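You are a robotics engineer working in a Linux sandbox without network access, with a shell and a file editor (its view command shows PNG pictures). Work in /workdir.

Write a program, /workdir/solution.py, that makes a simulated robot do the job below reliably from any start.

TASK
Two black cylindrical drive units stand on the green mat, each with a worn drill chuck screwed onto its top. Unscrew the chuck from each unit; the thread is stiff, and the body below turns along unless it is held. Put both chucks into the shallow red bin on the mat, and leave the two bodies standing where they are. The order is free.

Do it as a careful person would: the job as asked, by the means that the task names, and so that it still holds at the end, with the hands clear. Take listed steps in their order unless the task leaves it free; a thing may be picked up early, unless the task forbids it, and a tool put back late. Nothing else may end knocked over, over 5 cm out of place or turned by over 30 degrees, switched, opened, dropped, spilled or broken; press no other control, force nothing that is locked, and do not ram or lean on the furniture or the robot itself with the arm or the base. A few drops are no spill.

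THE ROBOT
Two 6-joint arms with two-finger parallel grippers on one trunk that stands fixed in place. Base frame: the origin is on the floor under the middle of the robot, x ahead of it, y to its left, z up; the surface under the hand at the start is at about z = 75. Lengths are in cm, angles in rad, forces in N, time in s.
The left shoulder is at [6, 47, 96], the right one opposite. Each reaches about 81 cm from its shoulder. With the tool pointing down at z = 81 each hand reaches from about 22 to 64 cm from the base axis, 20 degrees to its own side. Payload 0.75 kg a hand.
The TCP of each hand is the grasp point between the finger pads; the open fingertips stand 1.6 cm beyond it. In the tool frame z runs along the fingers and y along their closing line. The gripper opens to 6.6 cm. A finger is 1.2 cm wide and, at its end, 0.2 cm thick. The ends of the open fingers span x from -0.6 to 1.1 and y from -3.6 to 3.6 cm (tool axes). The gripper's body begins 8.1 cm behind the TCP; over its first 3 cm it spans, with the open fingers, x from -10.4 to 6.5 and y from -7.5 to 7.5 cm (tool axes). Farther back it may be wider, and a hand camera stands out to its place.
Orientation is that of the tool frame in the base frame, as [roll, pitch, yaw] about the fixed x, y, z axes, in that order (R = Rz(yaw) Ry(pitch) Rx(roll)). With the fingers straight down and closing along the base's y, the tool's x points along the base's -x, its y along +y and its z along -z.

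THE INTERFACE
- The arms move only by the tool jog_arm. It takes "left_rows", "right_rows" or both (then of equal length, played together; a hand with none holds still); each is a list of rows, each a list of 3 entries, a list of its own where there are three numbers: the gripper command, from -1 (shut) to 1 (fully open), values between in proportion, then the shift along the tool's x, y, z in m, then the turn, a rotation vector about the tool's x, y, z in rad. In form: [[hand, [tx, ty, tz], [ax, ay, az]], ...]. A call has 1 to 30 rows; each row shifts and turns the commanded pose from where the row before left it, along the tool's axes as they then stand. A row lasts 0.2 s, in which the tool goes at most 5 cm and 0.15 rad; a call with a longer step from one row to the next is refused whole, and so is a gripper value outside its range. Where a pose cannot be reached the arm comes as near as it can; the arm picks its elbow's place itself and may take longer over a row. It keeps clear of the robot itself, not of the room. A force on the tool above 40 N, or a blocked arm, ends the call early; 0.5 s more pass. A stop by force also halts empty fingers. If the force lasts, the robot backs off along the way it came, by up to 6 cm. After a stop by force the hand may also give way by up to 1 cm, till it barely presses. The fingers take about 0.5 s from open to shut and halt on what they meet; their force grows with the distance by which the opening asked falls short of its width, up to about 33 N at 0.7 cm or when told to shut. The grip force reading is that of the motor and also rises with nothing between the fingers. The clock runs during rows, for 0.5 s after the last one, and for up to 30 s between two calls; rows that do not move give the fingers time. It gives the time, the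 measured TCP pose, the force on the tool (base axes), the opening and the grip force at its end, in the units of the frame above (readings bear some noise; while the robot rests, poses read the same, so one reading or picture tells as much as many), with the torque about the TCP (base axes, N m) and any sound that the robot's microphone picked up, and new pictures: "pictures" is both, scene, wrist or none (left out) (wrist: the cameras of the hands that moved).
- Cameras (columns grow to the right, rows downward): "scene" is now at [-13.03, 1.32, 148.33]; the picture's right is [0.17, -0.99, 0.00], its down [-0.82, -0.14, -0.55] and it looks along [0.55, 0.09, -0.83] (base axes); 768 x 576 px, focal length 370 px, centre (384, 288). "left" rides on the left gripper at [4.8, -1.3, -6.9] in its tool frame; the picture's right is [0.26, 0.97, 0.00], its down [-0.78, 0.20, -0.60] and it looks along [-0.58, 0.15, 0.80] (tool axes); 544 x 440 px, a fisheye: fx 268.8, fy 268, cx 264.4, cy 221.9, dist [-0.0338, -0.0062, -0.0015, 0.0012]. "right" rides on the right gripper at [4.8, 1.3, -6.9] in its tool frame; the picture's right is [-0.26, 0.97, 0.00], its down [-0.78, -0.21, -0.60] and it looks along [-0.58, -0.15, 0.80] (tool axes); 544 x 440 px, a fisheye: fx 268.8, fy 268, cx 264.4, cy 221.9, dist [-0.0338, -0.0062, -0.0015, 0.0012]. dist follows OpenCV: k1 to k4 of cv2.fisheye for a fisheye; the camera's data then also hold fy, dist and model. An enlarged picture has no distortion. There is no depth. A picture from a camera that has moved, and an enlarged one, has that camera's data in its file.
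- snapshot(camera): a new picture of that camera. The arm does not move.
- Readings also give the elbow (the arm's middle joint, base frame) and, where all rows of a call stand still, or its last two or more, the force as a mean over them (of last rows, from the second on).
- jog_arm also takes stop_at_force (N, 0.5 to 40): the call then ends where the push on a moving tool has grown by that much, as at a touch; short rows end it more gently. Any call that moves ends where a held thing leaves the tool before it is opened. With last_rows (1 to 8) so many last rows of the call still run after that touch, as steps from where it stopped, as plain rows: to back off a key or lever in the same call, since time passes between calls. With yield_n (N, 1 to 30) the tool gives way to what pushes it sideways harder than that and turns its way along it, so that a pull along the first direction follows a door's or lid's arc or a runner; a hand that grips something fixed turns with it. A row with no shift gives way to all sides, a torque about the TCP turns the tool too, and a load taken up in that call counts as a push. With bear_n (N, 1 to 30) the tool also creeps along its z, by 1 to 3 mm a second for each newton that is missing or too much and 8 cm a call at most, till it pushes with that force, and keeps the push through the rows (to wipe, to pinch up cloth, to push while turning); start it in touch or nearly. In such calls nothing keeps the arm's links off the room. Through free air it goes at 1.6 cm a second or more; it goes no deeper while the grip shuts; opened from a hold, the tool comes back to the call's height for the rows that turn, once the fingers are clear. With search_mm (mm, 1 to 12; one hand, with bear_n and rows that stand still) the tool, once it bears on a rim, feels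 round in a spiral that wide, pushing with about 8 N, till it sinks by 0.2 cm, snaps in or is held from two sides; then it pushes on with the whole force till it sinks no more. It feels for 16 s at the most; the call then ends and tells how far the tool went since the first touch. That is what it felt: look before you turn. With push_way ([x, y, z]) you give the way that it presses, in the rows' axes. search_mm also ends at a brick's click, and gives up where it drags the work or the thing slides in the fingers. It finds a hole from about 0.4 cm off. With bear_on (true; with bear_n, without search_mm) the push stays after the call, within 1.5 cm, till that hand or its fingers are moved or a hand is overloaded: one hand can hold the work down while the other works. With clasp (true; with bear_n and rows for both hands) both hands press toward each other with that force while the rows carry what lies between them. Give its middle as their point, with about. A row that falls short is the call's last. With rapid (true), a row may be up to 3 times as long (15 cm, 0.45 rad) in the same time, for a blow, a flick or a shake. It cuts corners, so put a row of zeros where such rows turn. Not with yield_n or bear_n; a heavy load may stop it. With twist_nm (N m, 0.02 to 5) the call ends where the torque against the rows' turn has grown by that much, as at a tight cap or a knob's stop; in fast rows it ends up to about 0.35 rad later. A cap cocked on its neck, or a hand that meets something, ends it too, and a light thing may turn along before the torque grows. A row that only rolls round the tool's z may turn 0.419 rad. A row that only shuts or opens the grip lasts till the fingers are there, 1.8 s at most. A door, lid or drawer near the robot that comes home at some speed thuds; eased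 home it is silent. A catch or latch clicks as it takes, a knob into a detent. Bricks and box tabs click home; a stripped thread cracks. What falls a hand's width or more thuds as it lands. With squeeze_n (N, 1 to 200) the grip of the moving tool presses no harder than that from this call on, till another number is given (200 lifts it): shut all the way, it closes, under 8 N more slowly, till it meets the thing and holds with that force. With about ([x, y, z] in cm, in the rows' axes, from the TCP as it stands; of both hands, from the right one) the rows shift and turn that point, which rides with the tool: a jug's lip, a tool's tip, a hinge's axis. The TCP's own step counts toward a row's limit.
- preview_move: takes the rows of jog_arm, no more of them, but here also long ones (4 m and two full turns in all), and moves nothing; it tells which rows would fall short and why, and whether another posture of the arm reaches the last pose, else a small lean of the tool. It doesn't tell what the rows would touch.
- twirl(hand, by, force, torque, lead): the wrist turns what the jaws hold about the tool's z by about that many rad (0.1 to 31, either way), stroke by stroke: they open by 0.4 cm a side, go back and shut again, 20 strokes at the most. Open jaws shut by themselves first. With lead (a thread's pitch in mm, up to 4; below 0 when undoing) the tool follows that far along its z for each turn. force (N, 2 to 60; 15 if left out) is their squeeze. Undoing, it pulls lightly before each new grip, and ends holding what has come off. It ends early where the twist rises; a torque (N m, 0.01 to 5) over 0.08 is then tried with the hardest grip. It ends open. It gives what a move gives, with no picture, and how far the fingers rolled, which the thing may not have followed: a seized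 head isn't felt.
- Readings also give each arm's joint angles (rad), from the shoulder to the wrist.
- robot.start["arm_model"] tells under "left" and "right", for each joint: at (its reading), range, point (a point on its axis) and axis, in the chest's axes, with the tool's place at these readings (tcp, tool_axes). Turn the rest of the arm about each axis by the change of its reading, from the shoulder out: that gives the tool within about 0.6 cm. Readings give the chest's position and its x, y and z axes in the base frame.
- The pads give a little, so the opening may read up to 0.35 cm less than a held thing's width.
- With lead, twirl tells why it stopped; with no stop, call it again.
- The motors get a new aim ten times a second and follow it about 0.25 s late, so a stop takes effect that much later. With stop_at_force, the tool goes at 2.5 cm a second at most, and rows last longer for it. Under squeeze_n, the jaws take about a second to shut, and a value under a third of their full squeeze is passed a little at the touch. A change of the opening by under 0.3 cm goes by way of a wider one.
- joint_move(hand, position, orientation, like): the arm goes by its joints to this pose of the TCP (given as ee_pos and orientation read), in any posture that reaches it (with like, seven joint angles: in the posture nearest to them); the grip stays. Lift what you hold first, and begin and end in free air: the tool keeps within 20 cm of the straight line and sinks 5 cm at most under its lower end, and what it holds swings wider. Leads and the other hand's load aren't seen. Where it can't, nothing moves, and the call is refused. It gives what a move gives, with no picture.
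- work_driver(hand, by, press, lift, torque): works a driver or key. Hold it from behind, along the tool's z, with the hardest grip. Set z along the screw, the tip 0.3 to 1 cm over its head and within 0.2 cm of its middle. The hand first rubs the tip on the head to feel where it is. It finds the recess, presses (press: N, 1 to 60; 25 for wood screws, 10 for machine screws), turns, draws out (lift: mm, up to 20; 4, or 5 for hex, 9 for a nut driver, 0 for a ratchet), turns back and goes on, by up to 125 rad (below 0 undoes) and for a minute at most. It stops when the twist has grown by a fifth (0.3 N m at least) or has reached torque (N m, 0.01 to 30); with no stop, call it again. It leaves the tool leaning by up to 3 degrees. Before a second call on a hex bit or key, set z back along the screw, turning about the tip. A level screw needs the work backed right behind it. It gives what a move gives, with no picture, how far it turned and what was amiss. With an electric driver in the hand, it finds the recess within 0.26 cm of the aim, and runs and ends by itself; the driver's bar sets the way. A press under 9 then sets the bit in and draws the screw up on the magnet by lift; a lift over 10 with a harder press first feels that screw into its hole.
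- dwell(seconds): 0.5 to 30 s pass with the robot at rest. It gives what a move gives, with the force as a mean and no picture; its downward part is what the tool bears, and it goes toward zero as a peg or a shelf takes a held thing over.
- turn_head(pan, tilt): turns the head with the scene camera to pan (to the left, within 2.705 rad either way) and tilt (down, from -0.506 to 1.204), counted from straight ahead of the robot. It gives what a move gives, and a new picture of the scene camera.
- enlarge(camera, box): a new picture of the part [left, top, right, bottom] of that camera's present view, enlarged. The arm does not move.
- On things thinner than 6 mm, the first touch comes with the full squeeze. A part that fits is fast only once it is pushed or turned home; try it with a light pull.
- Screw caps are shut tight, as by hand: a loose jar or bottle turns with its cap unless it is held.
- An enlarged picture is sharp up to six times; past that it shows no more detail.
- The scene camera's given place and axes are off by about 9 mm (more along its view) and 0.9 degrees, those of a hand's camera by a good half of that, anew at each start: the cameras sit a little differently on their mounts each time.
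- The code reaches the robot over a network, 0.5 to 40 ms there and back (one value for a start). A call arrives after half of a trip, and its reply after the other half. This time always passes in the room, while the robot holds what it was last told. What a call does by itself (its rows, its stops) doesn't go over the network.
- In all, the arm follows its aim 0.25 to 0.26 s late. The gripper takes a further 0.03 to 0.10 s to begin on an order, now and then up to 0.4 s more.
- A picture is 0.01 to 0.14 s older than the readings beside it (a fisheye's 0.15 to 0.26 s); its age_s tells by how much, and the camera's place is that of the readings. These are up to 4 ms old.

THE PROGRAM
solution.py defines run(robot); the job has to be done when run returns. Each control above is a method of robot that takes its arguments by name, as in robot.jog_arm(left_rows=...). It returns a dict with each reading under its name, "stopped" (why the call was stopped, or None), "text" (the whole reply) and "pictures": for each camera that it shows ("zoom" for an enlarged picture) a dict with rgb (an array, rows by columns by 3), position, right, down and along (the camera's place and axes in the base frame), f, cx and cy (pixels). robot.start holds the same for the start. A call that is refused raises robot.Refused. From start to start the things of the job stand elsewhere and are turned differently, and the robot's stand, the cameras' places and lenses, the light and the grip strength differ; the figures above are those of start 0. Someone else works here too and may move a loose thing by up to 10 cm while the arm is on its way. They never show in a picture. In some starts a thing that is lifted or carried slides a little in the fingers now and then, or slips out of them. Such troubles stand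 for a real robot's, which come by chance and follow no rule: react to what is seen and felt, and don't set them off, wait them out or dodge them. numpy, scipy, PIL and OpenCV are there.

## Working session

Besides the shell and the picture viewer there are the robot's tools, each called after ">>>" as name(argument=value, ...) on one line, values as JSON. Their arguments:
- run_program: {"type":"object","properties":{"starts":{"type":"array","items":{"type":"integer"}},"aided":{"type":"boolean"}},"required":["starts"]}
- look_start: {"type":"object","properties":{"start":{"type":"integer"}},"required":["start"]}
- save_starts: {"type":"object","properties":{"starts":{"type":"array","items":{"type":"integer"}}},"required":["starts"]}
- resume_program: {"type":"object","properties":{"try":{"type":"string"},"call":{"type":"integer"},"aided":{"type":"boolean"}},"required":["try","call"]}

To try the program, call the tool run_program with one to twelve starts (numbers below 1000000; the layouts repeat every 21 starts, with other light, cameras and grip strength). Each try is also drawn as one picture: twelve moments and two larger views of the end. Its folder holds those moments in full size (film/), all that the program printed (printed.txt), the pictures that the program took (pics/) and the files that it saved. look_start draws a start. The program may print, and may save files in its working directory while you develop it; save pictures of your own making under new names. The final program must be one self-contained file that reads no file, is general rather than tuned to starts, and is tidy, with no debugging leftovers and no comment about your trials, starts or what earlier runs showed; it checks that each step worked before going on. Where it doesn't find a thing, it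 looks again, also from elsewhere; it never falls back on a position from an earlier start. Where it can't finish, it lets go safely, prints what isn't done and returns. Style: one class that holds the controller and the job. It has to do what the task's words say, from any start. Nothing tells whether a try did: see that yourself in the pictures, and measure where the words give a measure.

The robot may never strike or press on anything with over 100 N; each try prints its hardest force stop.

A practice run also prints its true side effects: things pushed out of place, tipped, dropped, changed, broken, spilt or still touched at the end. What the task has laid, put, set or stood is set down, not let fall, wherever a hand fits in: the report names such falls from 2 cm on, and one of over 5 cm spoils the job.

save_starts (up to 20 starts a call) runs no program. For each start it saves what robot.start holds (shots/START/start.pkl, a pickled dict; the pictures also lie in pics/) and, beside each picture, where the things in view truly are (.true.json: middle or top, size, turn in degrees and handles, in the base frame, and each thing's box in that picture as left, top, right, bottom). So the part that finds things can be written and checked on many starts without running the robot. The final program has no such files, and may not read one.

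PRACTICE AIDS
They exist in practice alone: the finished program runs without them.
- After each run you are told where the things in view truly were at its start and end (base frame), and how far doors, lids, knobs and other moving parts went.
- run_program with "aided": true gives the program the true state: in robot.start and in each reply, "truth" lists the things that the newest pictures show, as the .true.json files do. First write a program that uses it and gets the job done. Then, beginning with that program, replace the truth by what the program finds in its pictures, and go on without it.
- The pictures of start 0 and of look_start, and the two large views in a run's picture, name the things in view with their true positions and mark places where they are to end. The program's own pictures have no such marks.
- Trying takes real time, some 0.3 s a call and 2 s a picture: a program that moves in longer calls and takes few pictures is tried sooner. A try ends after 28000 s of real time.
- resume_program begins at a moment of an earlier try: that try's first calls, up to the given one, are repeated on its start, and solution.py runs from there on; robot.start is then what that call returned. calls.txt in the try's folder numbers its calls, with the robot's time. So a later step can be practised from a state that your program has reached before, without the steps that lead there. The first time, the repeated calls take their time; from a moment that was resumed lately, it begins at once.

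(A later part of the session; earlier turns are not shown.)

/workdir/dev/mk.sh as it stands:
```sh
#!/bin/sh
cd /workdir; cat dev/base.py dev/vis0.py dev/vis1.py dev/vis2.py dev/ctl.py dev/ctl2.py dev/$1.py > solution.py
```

```bash
cd /workdir; cat src/d_ctl.py | sed -n 1,420p
```

```text
# ---------------------------------------------------------------- the robot and its job

PARK = {hand: np.array([.1 * side, -.7, 2.05, 0, 1.5, 0]) for hand, side in SIDE.items()}
VIEWS = [(0., .8), (.3, .9), (-.3, .9)]         # pan and tilt of the head
SEEN, STANDS = .2, .27                          # least score of a real part, for a hand and for the head
HOLDING = 3.2, 5.                               # opening of jaws that hold a part
CHUCK_AREA = 5.5                                # least area of the bin that one more chuck hides
PATIENCE = 15                                   # steps that may fail before the rest of the work is given up


class Job:
    def __init__(self, robot):
        self.robot, self.state = robot, robot.start
        self.command = {hand: self.pose(hand) for hand in SIDE}
        self.opening = {hand: 1. for hand in SIDE}
        self.load = {hand: 0. for hand in SIDE}
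        self.trail = {hand: [] for hand in SIDE}                # the poses by which a hand came from free air
        self.offset = {hand: np.zeros(3) for hand in SIDE}      # from a thing as the head sees it to the hand's view
        self.offsets = {hand: [np.zeros(3)] for hand in SIDE}
        self.scene = dict(shoulder=dict(SHOULDER), failed=[], leeway=0., odd=np.zeros(MAP.shape[:2]))
        self.mount, self.parts, self.binned, self.failures = {}, [], 0, 0
        self.view = self.loose = self.carrier = None

    # ------------------------------------------------------------ readings

    def call(self, name, **arguments):
        reply = getattr(self.robot, name)(**arguments)
        if 'left_ee_pos' in reply:
            self.state = reply
        return reply

    def pose(self, hand):
        R = Rotation.from_euler('xyz', self.state[hand + '_orientation']).as_matrix()
        return np.array(self.state[hand + '_ee_pos']), R

    def joints(self, hand):
        return np.delete(self.state[hand + '_joint angles'], 2) * JOINT_SIGN[hand]

    def width(self, hand):
        return self.state[hand + '_grip_width']

    def holds(self, hand):
        return self.opening[hand] < 0 and HOLDING[0] < self.width(hand) < HOLDING[1]

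    @staticmethod
    def check(condition, trouble):
        if not condition:
            raise RuntimeError(trouble)

    # ------------------------------------------------------------ moving

    def play(self, hand, poses):
        """Command these poses, one a row or slower.  Tells whether the arm went through unstopped."""
        poses = [self.command[hand], *through([self.command[hand], *poses], 4.8, .145)]
        rows = [[self.opening[hand], (R.T @ (P - p) / 100).tolist(), turn_vector(R.T @ Q).tolist()]
                for (p, R), (P, Q) in zip(poses, poses[1:])]
        for first in range(0, len(rows), 30):
            reply = self.call('jog_arm', **{hand + '_rows': rows[first:first + 30]})
            if reply['stopped'] or 'now the measured' in reply['text']:
                self.command[hand] = self.pose(hand)
                return False
        self.command[hand] = poses[-1]
        return True

    def glide(self, hand, path, load=None):
        """Follow joint angles, each joint led by its friction and by a load (N), and end with the joints at ease."""
        q = self.joints(hand)
        load = self.load[hand] if load is None else load
        at_wrist = jacobian(hand, q, 1)
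        lead = -at_wrist @ (self.state[hand + '_ft_force'] + load * UP) / STIFFNESS
        commanded = joint_path(hand, [self.command[hand]], q)
        ease = (0 if commanded is None else commanded[0] - q) - lead
        ease += (jacobian(hand, q, 2) - at_wrist) @ UP * (load - self.load[hand]) / STIFFNESS
        self.load[hand] = load
        friction = np.array([FRICTION_BACK, FRICTION_ON]) + np.outer([-.03, .2], [0, 1, 0, 0, 0, 0]) * load
        back, on = friction / STIFFNESS
        poses = []
        for goal in path:
            d, q = 10 * (goal - q), goal
            lead = np.where(d > 0, np.maximum(lead, np.minimum(on, lead + d)),
                            np.minimum(lead, np.maximum(back, lead + d)))
            poses.append(forward(hand, q + ease + lead))
        return self.play(hand, poses + poses[-1:] * 2 + [forward(hand, q + ease)])

    def follow(self, hand, *stations, step=2., load=None):
        """Go through these poses in straight lines."""
        path = joint_path(hand, through([self.pose(hand), *stations], step), self.joints(hand))
        self.check(path is not None and (np.abs(path - path.clip(JOINT_MIN, JOINT_MAX)) < .03).all(),
                   'a pose is out of reach')
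        return self.glide(hand, path, load)

    def goto(self, hand, *stations, within=.3, **options):
        """Like follow, and then correct till the hand is at the last pose."""
        for _ in range(4):
            done = self.follow(hand, *stations, **options)
            p, R = self.pose(hand)
            misses = [max(norm(P - p), 12 * norm(turn_vector(R.T @ Q))) for P, Q in stations]
            if misses[-1] < within:
                return
            stations = stations[-1 if done else np.argmin(misses):]
        self.check(misses[-1] < within + 1, f'the {hand} hand does not get to its pose')

    def park(self, hand, wrist):
        """Draw the arm in, out of the head's view, with these angles of the wrist's joints."""
        q = np.r_[PARK[hand][:3], wrist]
        p, R = forward(hand, q)
        for _ in range(3):
            reply = self.call('joint_move', hand=hand, position=p.tolist(),
                              orientation=Rotation.from_matrix(R).as_euler('xyz').tolist(),
                              like=np.insert(q * JOINT_SIGN[hand], 2, 0).tolist())
            self.command[hand] = self.pose(hand) if reply['stopped'] else (p, R)
            if not reply['stopped']:
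                return
        raise RuntimeError(f'the {hand} arm is stopped on its way')

    def pose_wrist(self, hand, wrist):
        """Like park, by way of a nearly straight wrist where one move would sweep too wide."""
        try:
            self.park(hand, wrist)
        except self.robot.Refused:
            self.park(hand, (self.joints(hand)[3:] + wrist) * [.5, 0, .5] + [0, .4, 0])
            self.park(hand, wrist)

    def swing_arm(self, hand, q):
        """Take the arm between its parking place and the air over the mat."""
        for _ in range(3):
            if self.glide(hand, np.linspace(self.joints(hand), q, 22)[1:]):
                return
        raise RuntimeError(f'the {hand} arm is stopped on its way')

    def grip(self, hand, opening):
        self.opening[hand] = opening
        self.play(hand, [self.command[hand]])

    def advance(self, hand, *stations, **options):
        """Go on, and note the way back."""
        self.trail[hand] += [self.pose(hand), *stations[:-1]]
        self.goto(hand, *stations, **options)

    def withdraw(self, hand):
        """Let go of all but a loose chuck, leave the way the hand came, and park it out of the head's view."""
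        if self.carrier == hand and not self.holds(hand):
            self.carrier = None
        if self.carrier != hand and self.opening[hand] < 0:
            self.glide(hand, [self.joints(hand)], 0.)
            self.grip(hand, 1.)
        way, self.trail[hand] = self.trail[hand][::-1], []
        if way:
            try:
                self.goto(hand, *way, within=2.5, step=2.5)
            except RuntimeError:
                p, R = self.pose(hand)
                self.play(hand, through([(p, R), (p - 5 * R[:, 2], R), (overhead(self.scene, p - 9 * R[:, 2]), R)]))
        if self.parts and np.abs(self.joints(hand) - PARK[hand])[:3].max() > .15:
            self.swing_arm(hand, np.r_[PARK[hand][:3], self.joints(hand)[3:]])
        if self.carrier != hand and np.abs(self.joints(hand) - PARK[hand]).max() > .15:
            self.pose_wrist(hand, PARK[hand][3:])
        if 0 < self.opening[hand] < 1:
            self.grip(hand, 1.)

    # ------------------------------------------------------------ looking

    def hand_picture(self, hand):
        """A picture with the camera's true place in the hand, and with the fingers marked as hidden."""
        picture, (p, R) = dict(self.call('snapshot', camera=hand)['pictures'][hand]), self.pose(hand)
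        if self.mount.get(hand, [0])[-1] < .55 and self.opening[hand] == 1:
            found = fit_mount(picture, R.T @ (picture['position'] - p), camera_axes(picture) @ R, self.width(hand))
            self.mount[hand] = max(found, self.mount.get(hand, found), key=lambda mount: mount[-1])
        place, axes, _ = self.mount[hand]
        picture['position'] = p + R @ place
        picture['right'], picture['down'], picture['along'] = axes @ R.T
        picture['hidden'] = finger_mask(picture, place, axes, self.width(hand))
        return picture

    def look(self, hand, part, foot, axis, spread):
        """Foot and axis of a part as the hand sees them.  One that the other hand holds can be trusted to be there."""
        *found, score = fit_part(self.hand_picture(hand), part, foot, axis, spread, .025)
        self.check(score > .7 * SEEN or spread < .5, f'the {hand} hand has lost sight of its part')
        return found if score > .7 * SEEN else (foot, axis)

    def close_up(self, point, half):
        """An enlargement of the head's view that shows so many cm round a point."""
        size = half * self.view['f'] / norm(point - self.view['position']) * np.array([4 / 3, 1])
        at = project(self.view, point).clip(size, np.array(self.view['rgb'].shape[1::-1]) - size)
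        box = np.r_[at - size, at + size].astype(int).tolist()
        return self.call('enlarge', camera='scene', box=box)['pictures']['zoom']

    def inspect(self, foot, others):
        """The unit or bare body that stands within a few cm of this place, or None."""
        near = self.close_up(foot + 6 * UP, 13)
        in_front = [other for other in others if other['foot'][0] < foot[0]]
        near['hidden'] = covered(near, self.scene['bin'], []) & redness(near) | behind(near, in_front)
        ray = unit(foot + 6.5 * UP - near['position'])          # the part may look nearer or farther than it is
        ways = np.array([[1, 0, 0], [0, 1, 0], ray])
        for shape in (UNIT, BODY):
            at, _, score = fit_solid(near, shape, foot, UP, (1, 1, 2.5), .001, ways=ways)
            at = at - ray * (at[2] - MAT) / ray[2]
            if score > STANDS and all(norm(at - other['foot']) > 3.5 for other in others):
                return dict(foot=at, shape=shape)

    def search(self, picture, part, others):
        """A part on the mat, or None.  One that the others hide is taken to be where it was left."""
        tried, places = list(others), [part['foot']] if 'foot' in part else lattice([54.], [-28, 0, 28])[0]
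        for shape in (part['shape'], part['shape'], BODY, UNIT):
            picture = dict(picture, hidden=covered(picture, self.scene['bin'], tried))
            foot = max((fit_solid(picture, shape, place, UP, (10, 10, .01), .001, tries=8000) for place in places),
                       key=lambda found: found[2])[0]
            found = self.inspect(foot, others)
            if found:
                return found
            tried.append(dict(foot=foot, shape=shape))
        hidden = behind(picture, others).astype(np.uint8)
        if 'foot' in part and sample(hidden, project(picture, part['foot'][None] + 5 * UP)):
            return dict(foot=part['foot'], shape=part['shape'])

    def search_chuck(self, picture):
        """A chuck that lies or stands on the mat where a hand can take it, or None."""
        odd = odd_map(picture, self.scene['bin'], self.parts)
        guesses = [dict(shape=CHUCK, along=along) for along in (UP, *(about_z(k * np.pi / 8)[0] for k in range(16)))]
        for foot in new_spots(odd, self.scene['odd'], self.scene['mat'])[:4]:
            near = self.close_up(foot, 11)
            near['hidden'] = covered(near, self.scene['bin'], self.parts, .3)
            near['rgb'] = .65 * near['rgb'] + 250 * (1 - unlike_mat(near['rgb'], near['hidden'], 201))[..., None]
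            fits = [(*fit_part(near, guess, foot, UP, (1.2, 1.2, .01), 0, tries=1500, seeds=16), guess)
                    for guess in guesses]
            at, _, score, chuck = max(fits, key=lambda found: found[2])
            if score > .8 * SEEN and np.isfinite(pickup(self.scene, dict(chuck, foot=at), self.parts)[0]):
                return dict(chuck, foot=at)

    def overview(self, pan, tilt):
        self.view = self.call('turn_head', pan=pan, tilt=tilt)['pictures']['scene']
        return self.close_up(np.array([50, 0, MAT]), 42)

    def find_things(self, picture):
        """Find the bin, what lies in it and both parts.  Tells whether they are all in the picture."""
        tray, found = find_bin(picture), [None, None]
        if tray is None:
            return False
        self.scene['bin'] = tray
        for i in np.argsort([part['foot'][0] for part in self.parts]):
            found[i] = self.inspect(self.parts[i]['foot'], list(filter(None, found)))
        for i, part in enumerate(self.parts or [dict(shape=UNIT)] * 2):
            found[i] = found[i] or self.search(picture, part, list(filter(None, found)))
        if not all(found):
            return False
        self.take_stock(picture, found)
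        return True

    def take_stock(self, picture, found):
        """Note where the parts are now, whether a chuck has come into the bin, and what else is on the mat."""
        tray = self.scene['bin']
        contents = bin_contents(picture, tray)
        if not self.parts:
            self.parts = [dict(part, home=part['foot'], touched=False) for part in found]
            mat = open_mat(picture, covered(picture, tray, found, 2), np.array([part['foot'] for part in found]))
            self.scene.update(mat=mat, shelf=find_shelf(self.view), contents=contents)
        for part, now in zip(self.parts, found):
            if not part['touched'] and not self.astray(part) and norm(now['foot'] - part['foot']) > NEAR:
                part['home'] = now['foot']          # someone else has put it there
            part.update(now, touched=False)
        if self.missing() and (len(contents) - len(self.scene['contents'])) * MAP_STEP ** 2 > CHUCK_AREA:
            self.binned += 1
        self.scene['contents'] = contents
        if not self.missing():
            self.scene['odd'] = np.maximum(self.scene['odd'], odd_map(picture, tray, self.parts))

    def survey(self):
        """Find everything, from as many views as it takes."""
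        self.check(any(self.find_things(self.overview(*view)) for view in VIEWS),
                   'the bin and the two units are not all to be seen')
        self.loose = None
        for view in VIEWS:
            if self.missing() and not self.loose:
                self.loose = self.search_chuck(self.overview(*view))

    def missing(self):
        """How many of the chucks that are off are neither in the hand nor were seen to arrive in the bin."""
        return max(sum(part['shape'] is BODY for part in self.parts) - bool(self.carrier) - self.binned, 0)

    @staticmethod
    def astray(part):
        return norm(part['foot'] - part['home']) > NEAR

    def others(self, part):
        return [other for other in self.parts if other is not part]

    # ------------------------------------------------------------ handling

    def reach(self, hand, part, heading, grip, onward=()):
        """Bring the open hand round a part, guided by its camera.  Gives foot and axis as this hand finds them."""
        def easiest(options):
            poses = through(shifted([*way, *onward], self.offset[hand]), 3)
            paths = [joint_path(hand, poses, q) for q in options]
            self.check(min(map(strain, paths), default=np.inf) < .15, f'the part is out of the {hand} hand\'s reach')
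            return options[np.argmin([max(strain(path), 0) + .01 * np.abs(path[:, 3]).max() for path in paths])]

        def note(foot):
            self.offset[hand] = foot - part['foot']
            self.offsets[hand].append(self.offset[hand])
            usual = (np.median(self.offsets[hand], 0) + self.offset[hand]) / 2
            self.scene['shoulder'][hand] = SHOULDER[hand] - usual.clip(-4, 4)

        self.scene['failed'].append((hand, heading, part['foot']))
        self.offset[hand] = SHOULDER[hand] - self.scene['shoulder'][hand]
        way, expected = way_in(self.scene, part['foot'], heading, grip), part['foot'] + self.offset[hand]
        q = easiest(postures(hand, *shifted(way, self.offset[hand])[0]))
        self.pose_wrist(hand, q[3:])
        self.swing_arm(hand, q)
        picture = self.hand_picture(hand)
        foot, axis, score = fit_part(picture, part, expected, UP, (2.5, 2.5, 1.5), .05)
        beyond = fit_part(picture, part, foot + part['foot'] - self.others(part)[0]['foot'], axis, .7, .02)
        if beyond[2] > SEEN and norm(beyond[0] - expected) < 7:     # the first was its neighbour
            foot, axis, score = beyond
        self.check(score > SEEN and norm(foot - expected) < 7, f'the {hand} hand does not find its part')
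        note(foot)
        easiest([self.joints(hand)])
        for sinking, back, spread in ((shifted(way[1:3], self.offset[hand]), 9, 1.5), ([], 4.5, .6)):
            self.advance(hand, *sinking, grasp_pose(foot, axis, heading, grip, back), within=.5)
            foot, axis = self.look(hand, part, foot, axis, spread)
        note(foot)
        part['touched'] = True
        self.advance(hand, grasp_pose(foot, axis, heading, grip), step=1)
        return foot, axis

    def close(self, hand):
        self.grip(hand, -1.)
        self.check(self.holds(hand), f'the {hand} hand has no hold')

    def slide(self, part, target):
        """Slide a part over the mat without turning it."""
        cost, *plan = slides(self.scene, part, self.others(part), target[None])[0]
        self.check(np.isfinite(cost), 'there is no way to slide a part')
        hand, grip, heading, route = plan
        _, upright = self.reach(hand, part, heading, grip, [grasp_pose(at, UP, heading, grip) for at in route])
        self.close(hand)
        p, R = self.pose(hand)
        load = 1.2 if part['shape'] is BODY else 3.5 if grip == HIGH_GRIP else 2.5
        ways = through([(p + at - part['foot'], R) for at in (part['foot'], *route[1:-1], target)], 1)
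        for stretch in [ways[k:k + 7] for k in range(0, len(ways), 7)] + [ways[-1:]]:
            start = self.pose(hand)[0]
            self.follow(hand, *[(np.r_[at[:2], start[2] - .1], R) for at, _ in stretch], load=load)
            short = norm((self.pose(hand)[0] - stretch[-1][0])[:2])
            if grip == HIGH_GRIP:
                self.stand_up(hand, upright)
            moved = self.pose(hand)[0] - start
            self.trail[hand] = shifted(self.trail[hand], moved)
            part['foot'] = part['foot'] + moved * [1, 1, 0]
            self.check(self.holds(hand) and short < 2.5, 'a part does not slide along')
        self.lower(hand, 3.5)
        self.scene['failed'].pop()

    def stand_up(self, hand, upright):
        """Dragged by its top, a unit may tip in the fingers.  If it has, go back over its base."""
        for _ in range(3):
            picture, (p, R) = self.hand_picture(hand), self.pose(hand)
            guesses = [turn(lean * R[:, 1]) @ upright for lean in (0, .75, -.75)]
            fits = (fit_solid(picture, UNIT, p + .3 * R[:, 0] - HIGH_GRIP[1] * axis, axis, .5, .22) for axis in guesses)
            lean = next((axis for _, axis, score in fits if score > SEEN), upright) - upright
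            if norm(lean) < .17:
                return
            self.follow(hand, (p - HIGH_GRIP[1] * lean - .3 * UP, R), step=.7, load=0.)

    def lower(self, hand, most):
        """Go down till what the hand holds rests on something.  Tells whether it does."""
        p, R = self.pose(hand)
        while (height := self.pose(hand)[0][2]) > p[2] - most:
            self.follow(hand, (np.r_[p[:2], height - 1.1], R), step=.6)
            if height - self.pose(hand)[0][2] < .55:
                return True
        return False

    def unscrew(self, part):
        """One hand holds the body; the other swings the chuck round its axis, stroke by stroke, till it lifts off."""
        def swing(start, end):
            """Drift is how the turner's idea of the unit's place changes with its heading."""
            self.follow(turner, *[grasp_pose(foot + (at - start) * drift, axis, at, TURN_GRIP)
                                  for at in np.linspace(start, end, 10)[1:]])
            return foot + (end - start) * drift

        cost, *plan = setups(self.scene, part['foot'][None], self.others(part))[0]
        self.check(np.isfinite(cost), 'the hands do not both get to the unit')
        holder, heading, (wide, narrow) = plan
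        turner, drift = OTHER[holder], np.zeros(3)
        self.reach(holder, part, heading, HOLD_GRIP)
        self.close(holder)
        onward = [grasp_pose(part['foot'], UP, at, TURN_GRIP) for at in np.linspace(wide, narrow, 5)]
        foot, axis = self.look(turner, part, *self.reach(turner, part, wide, TURN_GRIP, onward), .4)
        self.trail[turner] += [self.pose(turner), grasp_pose(foot, axis, (3 * wide + narrow) / 4, TURN_GRIP)]
        before = foot + TURN_GRIP[1] * axis
        foot, axis = self.look(turner, part, swing(wide, narrow), axis, .6)
        drift, at, held = (foot + TURN_GRIP[1] * axis - before) / (narrow - wide), narrow, self.pose(holder)[0]
        while (abs(wide - narrow) > .45
               and stretched(turner, *grasp_pose(foot + (wide - narrow) * drift, axis, wide, TURN_GRIP))):
            wide -= .05 * SIDE[turner]
        first, last = sorted((wide, narrow))
        for stroke in range(int(5 * np.pi / (last - first))):
            if stroke % 3 == 2:
                self.grip(holder, .75)          # lets the unit settle on the mat again
                self.close(holder)
            if at != first:
                foot, axis = self.look(turner, part, swing(at, first), axis, .4)
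            self.goto(turner, grasp_pose(foot, axis, first, TURN_GRIP), within=.5)
            self.close(turner)
            foot, at = swing(first, last), last
            self.trail = {hand: shifted(trail, self.pose(holder)[0] - held) for hand, trail in self.trail.items()}
            held = self.pose(holder)[0]
            self.check(self.holds(holder), 'the body has left the hand')
            if self.lifts_off(turner):
                del self.scene['failed'][-2:]
                self.carrier, part['shape'] = turner, BODY
                return
            self.grip(turner, 1.)
        raise RuntimeError('the chuck does not come off')

    def lifts_off(self, hand):
        """Pull lightly on the chuck, and lift it clear of the spindle if it comes without the body."""
        def apart():
            return self.pose(hand)[0][2] - self.pose(OTHER[hand])[0][2]
```

```bash
cd /workdir; sed -n 420,600p src/d_ctl.py; cat src/mk.sh; cat src/x3.py; cat src/z_dbg.py
```

```text
            return self.pose(hand)[0][2] - self.pose(OTHER[hand])[0][2]

        (p, R), before = self.pose(hand), apart()
        for height, least in ((1.4, .2), (2.4, 1.), (3.3, 2.)):
            self.follow(hand, raised(hand, p, R, height), load=2.4, step=.5)
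            if apart() - before < least:
                self.follow(hand, (p, R), load=0., step=.5)
                return False
        return True

    def fetch(self, chuck):
        """Take up a chuck from the mat."""
        _, hand, heading, grip = pickup(self.scene, chuck, self.parts)
        self.reach(hand, chuck, heading, grip)
        self.close(hand)
        self.scene['failed'].pop()
        self.carrier, (p, R) = hand, self.pose(hand)
        self.follow(hand, (p + 5 * UP, R), load=2.4, step=1)

    def deliver(self, hand):
        """Set the chuck down at a free place in the bin, or on the mat once the work is given up."""
        other, (p, R), giving_up = OTHER[hand], self.pose(hand), self.failures > PATIENCE + 2
        places = mat_places(self.scene, self.parts) if giving_up else bin_places(self.scene)
        self.trail[hand] = [(overhead(self.scene, p), R), (np.r_[p[:2], MAT + 15.5], R)] if p[2] < MAT + 21 else []
        balls = np.c_[arm_balls(SHOULDER[other], *self.pose(other))[0] - self.offset[other], RADII]
        cost, way = delivery(self.scene, hand, self.joints(hand), self.offset[hand], self.parts, balls, places)
        if cost > 27 and self.trail[other]:
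            self.withdraw(other)
            return self.deliver(hand)
        self.check(way, 'there is no way into the bin')
        p, R = way.pop()
        try:
            self.goto(hand, *way, within=.8)
        finally:
            self.trail[hand] = [(overhead(self.scene, self.pose(hand)[0]), self.pose(hand)[1])]
        self.check(self.holds(hand), 'the chuck has slipped out of the hand')
        p = p if giving_up else p + self.find_bin_below(hand)
        self.advance(hand, (np.r_[p[:2], self.pose(hand)[0][2]], R), (p + 2.5 * UP, R), within=.5)
        rests = self.lower(hand, 6.5) and self.pose(hand)[0][2] < p[2] + 1.2
        self.check(rests and self.holds(hand), 'the chuck does not come to rest in the bin')
        self.glide(hand, [self.joints(hand)], 0.)
        self.grip(hand, RELEASE)
        self.carrier = None

    def find_bin_below(self, hand):
        """How far from its expected place the hand sees the bin."""
        picture, p = from_above(self.hand_picture(hand)), self.pose(hand)[0]
        ball = p + 3.2 * unit(np.random.default_rng(0).normal(size=(100, 3)))
        picture['hidden'] |= silhouette(picture, ball[ball[:, 2] < picture['position'][2] - 1])
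        expected = dict(self.scene['bin'], at=self.scene['bin']['at'] + self.offset[hand])
        red = main_patches(redness(picture) & ~picture['hidden'] & silhouette(picture, bin_corners(expected, 6)))
        self.check(len(red), 'the bin is not where it was')
        tray, mismatch = fit_bin(picture, filled(picture, red), expected, 1)
        shift = tray['at'] - expected['at']
        self.check(mismatch < .35 and norm(shift) < 4.5 and abs(tray['yaw'] - expected['yaw']) < .25,
                   'the bin is not where it was')
        return shift

    # ------------------------------------------------------------ the job

    def due(self, part):
        """Units come first, while there is patience left; then whatever is out of its place."""
        if self.failures < PATIENCE and any(each['shape'] is UNIT for each in self.parts):
            return part['shape'] is UNIT
        return self.astray(part)

    def fetch_due(self):
        """A fallen chuck comes before all that, unless the hands have failed at it twice."""
        if self.carrier or not self.loose or self.failures >= PATIENCE:
            return False
        tries = sum(norm(foot - self.loose['foot']) < 2.5 for _, _, foot in self.scene['failed'])
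        return tries < 2 or not any(map(self.due, self.parts))

    def busy(self):
        return self.carrier or self.fetch_due() or any(map(self.due, self.parts))

    def step(self):
        """Do what is next."""
        if self.fetch_due():
            self.fetch(self.loose)
        if not self.carrier:
            for self.scene['leeway'], planner in ((0, errand), (1, errand), (0, handover), (2, errand), (2, handover)):
                cost, part, moves = next_errand(self.scene, self.parts, self.due, planner)
                if np.isfinite(cost):
                    break
            self.check(np.isfinite(cost), 'there is no room to work')
            if moves:
                return self.slide(*moves[0])
            self.unscrew(part)
        self.deliver(self.carrier)

    def attempt(self, action, *arguments):
        """Tells whether an action went through."""
        try:
            action(*arguments)
        except (RuntimeError, self.robot.Refused) as trouble:
            print('A step failed:', trouble)
            self.failures += 1
            return False
        return True

    def report(self):
        if not self.parts:
            return 'Not done: the bin and the two units were not found.'
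        undone = ['a chuck is still on its unit' for part in self.parts if part['shape'] is UNIT]
        undone += ['a body is out of its place' for part in self.parts if self.astray(part)]
        undone += ['a chuck is still in the hand'] * bool(self.carrier)
        undone += ['a chuck is not to be seen in the bin'] * self.missing()
        if undone:
            return 'Not done: ' + '; '.join(undone) + '.'
        return 'Both chucks are in the bin, and the bodies are in their places.'

    def run(self):
        for rounds_left in range(70)[::-1]:
            hands = sorted(SIDE, key=lambda hand: -self.pose(hand)[0][2])
            ready = all([self.attempt(self.withdraw, hand) for hand in hands]) and self.attempt(self.survey)
            if ready and not self.busy() or self.failures > 2 * PATIENCE or not rounds_left:
                break
            if ready:
                self.attempt(self.step)
        print(self.report())
#!/bin/sh
cd /workdir/src
if [ "$1" = final ]; then cat [a-h]_*.py y_run.py > ../solution.py; else cat [a-h]_*.py z_dbg.py $1.py > ../solution.py; fi
python3 -m py_compile ../solution.py
def experiment(x):
    x.run(); say('end', len(x.log), 't%.0f' % x.state['clock'], 'cpu%.0f' % time.process_time())


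# ======== development only
import pickle, time, builtins, traceback
_log = None
def say(*a):
    builtins.print(*a); note(*a)
def note(*a):
    global _log
    if _log is None: _log = open('log.txt', 'w')
    builtins.print(*a, file=_log, flush=True)
np.set_printoptions(precision=2, suppress=True, linewidth=200)
def crop(pic, shape, foot, axis, size=300):
    F, out, up = facing(foot, axis, np.asarray(pic['position'])); P, T, pol, _ = solid_outline(shape, out, up)
    u = project(pic, P @ F + foot)
    c = (u.min(0) + u.max(0)) / 2; r = (u.max(0) - u.min(0)).max() * .7; k = size / 2 / r
    M = np.array([[k, 0, size / 2 - k * c[0]], [0, k, size / 2 - k * c[1]]])
    im = cv2.warpAffine((255 * (pic['rgb'][:, :, ::-1] / 255.).clip(0, 1) ** .7).astype(np.uint8), M, (size, size), flags=cv2.INTER_CUBIC)
    for v, q in zip(u @ M[:, :2].T + M[:, 2], pol): cv2.circle(im, tuple(int(round(t)) for t in v), 1, [(0, 255, 255), (0, 0, 255), (255, 100, 0)][int(q)], -1)
    return im
_fit_solid = fit_solid
def fit_solid(picture, shape, foot, axis, spread, tilt, **k):
    f, a, s = _fit_solid(picture, shape, foot, axis, spread, tilt, **k); d = Dbg.me
    if d is None or np.max(spread) > 5: return f, a, s
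    n = len(d.log) - 1; name = 'U' if shape is UNIT else 'B' if shape is BODY else 'C'
    im = crop(picture, shape, f, a); cv2.putText(im, '%d %s %.2f' % (n, name, s), (3, 14), 0, .5, (0, 255, 0), 1); s > .15 * (shape is CHUCK) - .5 * (shape is not CHUCK) and cv2.imwrite('fit%03d%s%s.jpg' % (n, name, '' if not d.fits or d.fits[-1][0] != n else 'b'), im)
    d.fits.append((n, {k: v for k, v in picture.items() if k not in ('rgb', 'hidden')}, dict(d.mount), name, foot, axis, spread, tilt, f, a, s))
    mid = (shape[0][0] + shape[-1][0]) / 2
    if shape is not CHUCK or s > .15 or 'dist' in picture: note('   fit', n, name, 'foot', f, 'moved', f + mid * a - foot - mid * axis, 'tilt', np.degrees(a[:2]).round(1), 'score %.2f' % s)
    return f, a, s
class Dbg(Job):
    me = None; verbose = True
    def __init__(self, robot):
        Dbg.me = self; self.log = []; self.fits = []; self.truth = []; self.take('start', None, robot.start); super().__init__(robot)
    def take(self, name, args, r):
        if r.get('truth'): self.truth = r['truth']
        pics = {}
        for c, p in (r.get('pictures') or {}).items():
            fn = 'p%03d_%s.png' % (len(self.log), c); cv2.imwrite(fn, p['rgb'][:, :, ::-1], [cv2.IMWRITE_PNG_COMPRESSION, 3]); pics[c] = {k: v for k, v in p.items() if k != 'rgb'}; pics[c]['file'] = fn
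            if c == 'scene': self.scene_pic = p
        self.log.append((name, args, {**r, 'pictures': pics}))
        std = ('left_', 'right_', 'chest', 'head', 'clock', 'left joints', 'right joints', 'pictures', 'stops so far', 'taken')
        ex = [l for l in r['text'].split('\n') if not l.startswith(std)]
        if ex and name not in ('start', 'enlarge'): note('   >>', len(self.log) - 1, name, ' | '.join(ex)[:400])
    def call(self, name, **k):
        r = super().call(name, **k); self.take(name, k, r); return r
    def save(self): pickle.dump(self.log, open('log.pkl', 'wb')); pickle.dump(self.fits, open('fits.pkl', 'wb'))
    def glide(self, hand, path, *a, **k):
        r = super().glide(hand, path, *a, **k); p, R = self.pose(hand); P, Q = forward(hand, path[-1]); q = self.joints(hand)
        if self.verbose: note('  glide', len(self.log) - 1, hand[0], 't%.0f' % self.state['clock'], 'p', p.round(1), 'miss', p - P, 'qmiss', ((q - path[-1]) * 1000).round().astype(int), 'tau', (-jacobian(hand, q, 1) @ self.state[hand + '_ft_force'])[:3].round(1), 'q', q[1:].round(2), 'w', self.width(hand))
        return r
    def tr(self, snap=True, near=None):
        if snap: self.call('snapshot', camera='scene')
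        note('   truth', len(self.log) - 1, *['%s %s %d/%d' % (t['name'][0], t['centre'], t['yaw'], t['tilt']) for t in self.truth if t['name'] != 'parts tray' and t['centre'][2] < 112 and t['centre'][0] < 90 and (near is None or norm(np.array(t['centre'][:2]) - near[:2]) < 7.5)])
    def zoom(self, P, half):
        pic = self.scene_pic; u = project(pic, np.array(P, float)); r = half * pic['f'] / norm(np.array(P) - pic['position'])
        return self.call('enlarge', camera='scene', box=[int(max(0, u[0] - r * 4 / 3)), int(max(0, u[1] - r)), int(min(768, u[0] + r * 4 / 3)), int(min(576, u[1] + r))])
    def true_scene(self):
        self.call('snapshot', camera='scene'); T = self.truth
        b = [t for t in T if t['name'] == 'parts bin' and t['centre'][2] < 80 and t['centre'][0] < 70][0]
        return dict(at=np.r_[b['centre'][:2], MAT], yaw=np.radians(b['yaw'])), [dict(shape=UNIT, foot=np.r_[t['centre'][:2], MAT], axis=UP) for t in T if t['name'] == 'drive unit']
    def brief(self):
        return ' '.join('%s%s %d/%d' % (t['name'][0], t['centre'], t['yaw'], t['tilt']) for t in self.truth if t['name'] != 'parts tray' and t['centre'][2] < 112 and t['centre'][0] < 90)
    def survey(self):
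        super().survey(); self.tr(False); b = self.scene['bin']
        note('SURVEY', len(self.log) - 1, 'bin', b['at'][:2], '%.0f' % np.degrees(b['yaw']), 'contents', len(self.scene['contents']), self.binned, *[('U' if p['shape'] is UNIT else 'B', p['foot'][:2], p['home'][:2]) for p in self.parts])
    def report(self):
        r = super().report(); say(r); return ''
    def attempt(self, action, *a):
        def loud(*a):
            try: action(*a)
            except self.robot.Refused as e: say('REFUSED', len(self.log) - 1, str(e)[:100]); raise
        return super().attempt(loud, *a)
    def fetch(self, c):
        note('FETCH', len(self.log) - 1, c['foot'], c['along']); super().fetch(c)
    def slide(self, part, target):
        note('SLIDE', len(self.log) - 1, part['foot'][:2], target[:2]); super().slide(part, target)
        if self.truth: self.tr()
    def reach(self, hand, part, heading, grip, onward=()):
        note('REACH', len(self.log) - 1, hand, 'heading %.0f' % np.degrees(heading), 'pitch %.0f' % np.degrees(grip[0])); r = super().reach(hand, part, heading, grip, onward); note('  offset', self.offset[hand], r[0] - part['foot']); return r
    def close(self, hand):
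        try: super().close(hand)
        finally: note('  closed', hand, self.width(hand))
    def lifts_off(self, hand):
        if self.truth: self.tr(False)
        n = len(self.log); d = lambda r: r[hand + '_ee_pos'][2] - r[OTHER[hand] + '_ee_pos'][2]; d0 = d(self.state)
        r = super().lifts_off(hand); note('  PULL', r, *['%.2f' % (d(l[2]) - d0) for l in self.log[n:] if 'left_ee_pos' in l[2]]); return r
    def unscrew(self, part):
        note('UNSCREW', len(self.log) - 1); super().unscrew(part)
    def deliver(self, hand):
        note('DELIVER', len(self.log) - 1); super().deliver(hand); self.tr()
    def check(self, condition, trouble):
        if not condition:
            say('TROUBLE', len(self.log) - 1, trouble); self.call('snapshot', camera='scene'); self.tr(False)
        super().check(condition, trouble)
_fit_bin = fit_bin
def fit_bin(picture, red, tray, rise):
    t, m = _fit_bin(picture, red, tray, rise); d = Dbg.me
    if d and rise:
        im = picture['rgb'][:, :, ::-1].copy(); im[picture['hidden']] //= 3; im[red & ~picture['hidden']] |= np.array([90, 0, 0], np.uint8)
        cv2.polylines(im, [cv2.convexHull(project(picture, bin_corners(t)).astype(np.int32))], True, (0, 255, 0)); cv2.imwrite('bin%03d.jpg' % (len(d.log) - 1), im)
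        note('   binfit', t['at'] - tray['at'], '%.1f' % np.degrees(t['yaw'] - tray['yaw']), 'mismatch %.2f' % m)
    return t, m
print = note
def run(robot):
    x = Dbg(robot)
    try: experiment(x)
    except Exception: note(traceback.format_exc()); say(traceback.format_exc()[-500:])
    finally: x.save()
```

```bash
cd /workdir; sed -n 157,330p runs/042_start223/calls.txt | awk '{printf "%s:%s:%s  ", $1,$2,$4} END {print ""}'; ls runs/042_start223/pics | grep png | sed -n 20,90p | tr '\n' ' '
```

```text
157:257.1:jog_arm  158:258.1:jog_arm  159:260.9:jog_arm  160:260.9:snapshot  161:262.5:jog_arm  162:263.9:jog_arm  163:266.8:jog_arm  164:268.5:jog_arm  165:269.8:jog_arm  166:270.7:jog_arm  167:273.6:jog_arm  168:273.6:snapshot  169:275.2:jog_arm  170:276.6:jog_arm  171:279.5:jog_arm  172:281.2:jog_arm  173:282.5:jog_arm  174:284.2:jog_arm  175:285.1:jog_arm  176:286.5:jog_arm  177:289.4:jog_arm  178:289.4:snapshot  179:291.1:jog_arm  180:292.5:jog_arm  181:295.4:jog_arm  182:297.1:jog_arm  183:298.4:jog_arm  184:300.2:jog_arm  185:303.1:jog_arm  186:303.1:snapshot  187:304.7:jog_arm  188:306.1:jog_arm  189:309.0:jog_arm  190:310.7:jog_arm  191:312.0:jog_arm  192:313.4:jog_arm  193:316.3:jog_arm  194:316.3:snapshot  195:317.9:jog_arm  196:319.0:jog_arm  197:321.9:jog_arm  198:323.6:jog_arm  199:324.9:jog_arm  200:326.7:jog_arm  201:327.6:jog_arm  202:328.5:jog_arm  203:331.4:jog_arm  204:331.4:snapshot  205:333.0:jog_arm  206:334.3:jog_arm  207:337.2:jog_arm  208:338.9:jog_arm  209:340.2:jog_arm  210:341.1:jog_arm  211:344.2:jog_arm  212:344.2:snapshot  213:345.9:jog_arm  214:347.3:jog_arm  215:350.2:jog_arm  216:351.9:jog_arm  217:353.4:jog_arm  218:354.9:jog_arm  219:359.2:jog_arm  220:359.3:snapshot  221:361.4:jog_arm  222:362.9:jog_arm  223:364.4:jog_arm  224:365.9:jog_arm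  225:367.4:jog_arm  226:368.8:jog_arm  227:369.6:jog_arm  228:370.9:jog_arm  229:371.9:jog_arm  230:375.0:jog_arm  231:380.3:jog_arm  232:381.8:joint_move  233:384.7:jog_arm  234:390.0:jog_arm  235:391.1:joint_move  236:392.0:jog_arm  237:393.0:turn_head  238:393.1:enlarge  239:393.5:enlarge  240:394.4:enlarge  241:399.0:joint_move  242:404.3:jog_arm  243:404.3:snapshot  244:407.4:jog_arm  245:407.4:snapshot  246:409.5:jog_arm  247:409.5:snapshot  248:412.0:jog_arm  249:413.4:jog_arm  250:415.9:jog_arm  251:415.9:snapshot  252:418.8:jog_arm  253:418.8:snapshot  254:421.5:jog_arm  255:421.5:snapshot  256:424.8:jog_arm  257:424.8:snapshot  258:427.7:jog_arm  259:427.7:snapshot  260:430.5:jog_arm  261:430.5:snapshot  262:433.4:jog_arm  263:433.5:snapshot  264:437.0:jog_arm  265:437.0:snapshot  266:440.2:jog_arm  267:440.2:snapshot  268:442.2:jog_arm  269:442.2:snapshot  270:444.6:jog_arm  271:445.9:jog_arm  272:446.8:jog_arm  273:450.3:jog_arm  274:455.6:jog_arm  275:457.2:joint_move  276:458.2:turn_head  277:458.2:enlarge  278:458.6:enlarge  279:459.3:enlarge  280:460.4:enlarge  281:461.4:enlarge  282:462.4:enlarge  283:463.4:enlarge  284:465.2:turn_head  285:465.2:enlarge  286:465.5:enlarge  287:466.2:enlarge  288:467.1:enlarge  289:468.4:enlarge  290:469.4:enlarge  291:470.9:enlarge  292:473.2:turn_head  293:473.2:enlarge  294:473.6:enlarge  295:474.3:enlarge  296:475.3:enlarge  297:476.3:enlarge  298:477.3:enlarge  299:478.3:enlarge  300:480.1:turn_head  301:480.2:enlarge  302:480.5:enlarge  303:481.2:enlarge  304:482.2:enlarge  305:483.2:enlarge  306:484.3:enlarge  307:485.4:enlarge  308:487.5:turn_head  309:487.5:enlarge  310:487.9:enlarge  311:488.8:enlarge  312:490.3:enlarge  313:491.6:enlarge  314:492.8:enlarge  315:494.0:enlarge  316:496.1:turn_head  317:496.1:enlarge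  318:496.4:enlarge  319:497.1:enlarge  320:498.1:enlarge  321:499.2:enlarge  322:500.3:enlarge  323:501.5:enlarge  324:503.4:turn_head  325:503.4:enlarge  326:503.8:enlarge  327:504.5:enlarge  328:505.6:enlarge  329:506.7:enlarge  330:507.8:enlarge  
092_right.png 1000_zoom.png 1001_zoom.png 1002_zoom.png 1003_zoom.png 1004_zoom.png 1005_zoom.png 1006_scene.png 1007_zoom.png 1008_zoom.png 1009_zoom.png 1010_zoom.png 1011_zoom.png 1012_zoom.png 1013_zoom.png 1014_scene.png 1015_zoom.png 1016_zoom.png 1017_zoom.png 1018_zoom.png 1019_zoom.png 1020_zoom.png 1021_zoom.png 1022_scene.png 1023_zoom.png 1024_zoom.png 1025_zoom.png 1026_zoom.png 1027_zoom.png 1028_zoom.png 1029_zoom.png 102_right.png 1030_scene.png 1031_zoom.png 1032_zoom.png 1033_zoom.png 1034_zoom.png 1035_zoom.png 1036_zoom.png 1037_zoom.png 1038_scene.png 1039_zoom.png 1040_zoom.png 1041_zoom.png 1042_zoom.png 1043_zoom.png 1044_zoom.png 1045_zoom.png 1046_scene.png 1047_zoom.png 1048_zoom.png 1049_zoom.png 1050_zoom.png 1051_zoom.png 1052_zoom.png 1053_zoom.png 1054_scene.png 1055_zoom.png 1056_zoom.png 1057_zoom.png 1058_zoom.png 1059_zoom.png 1060_zoom.png 1061_zoom.png 111_right.png 123_right.png 132_right.png 142_right.png 154_right.png 163_right.png 172_right.png 
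```

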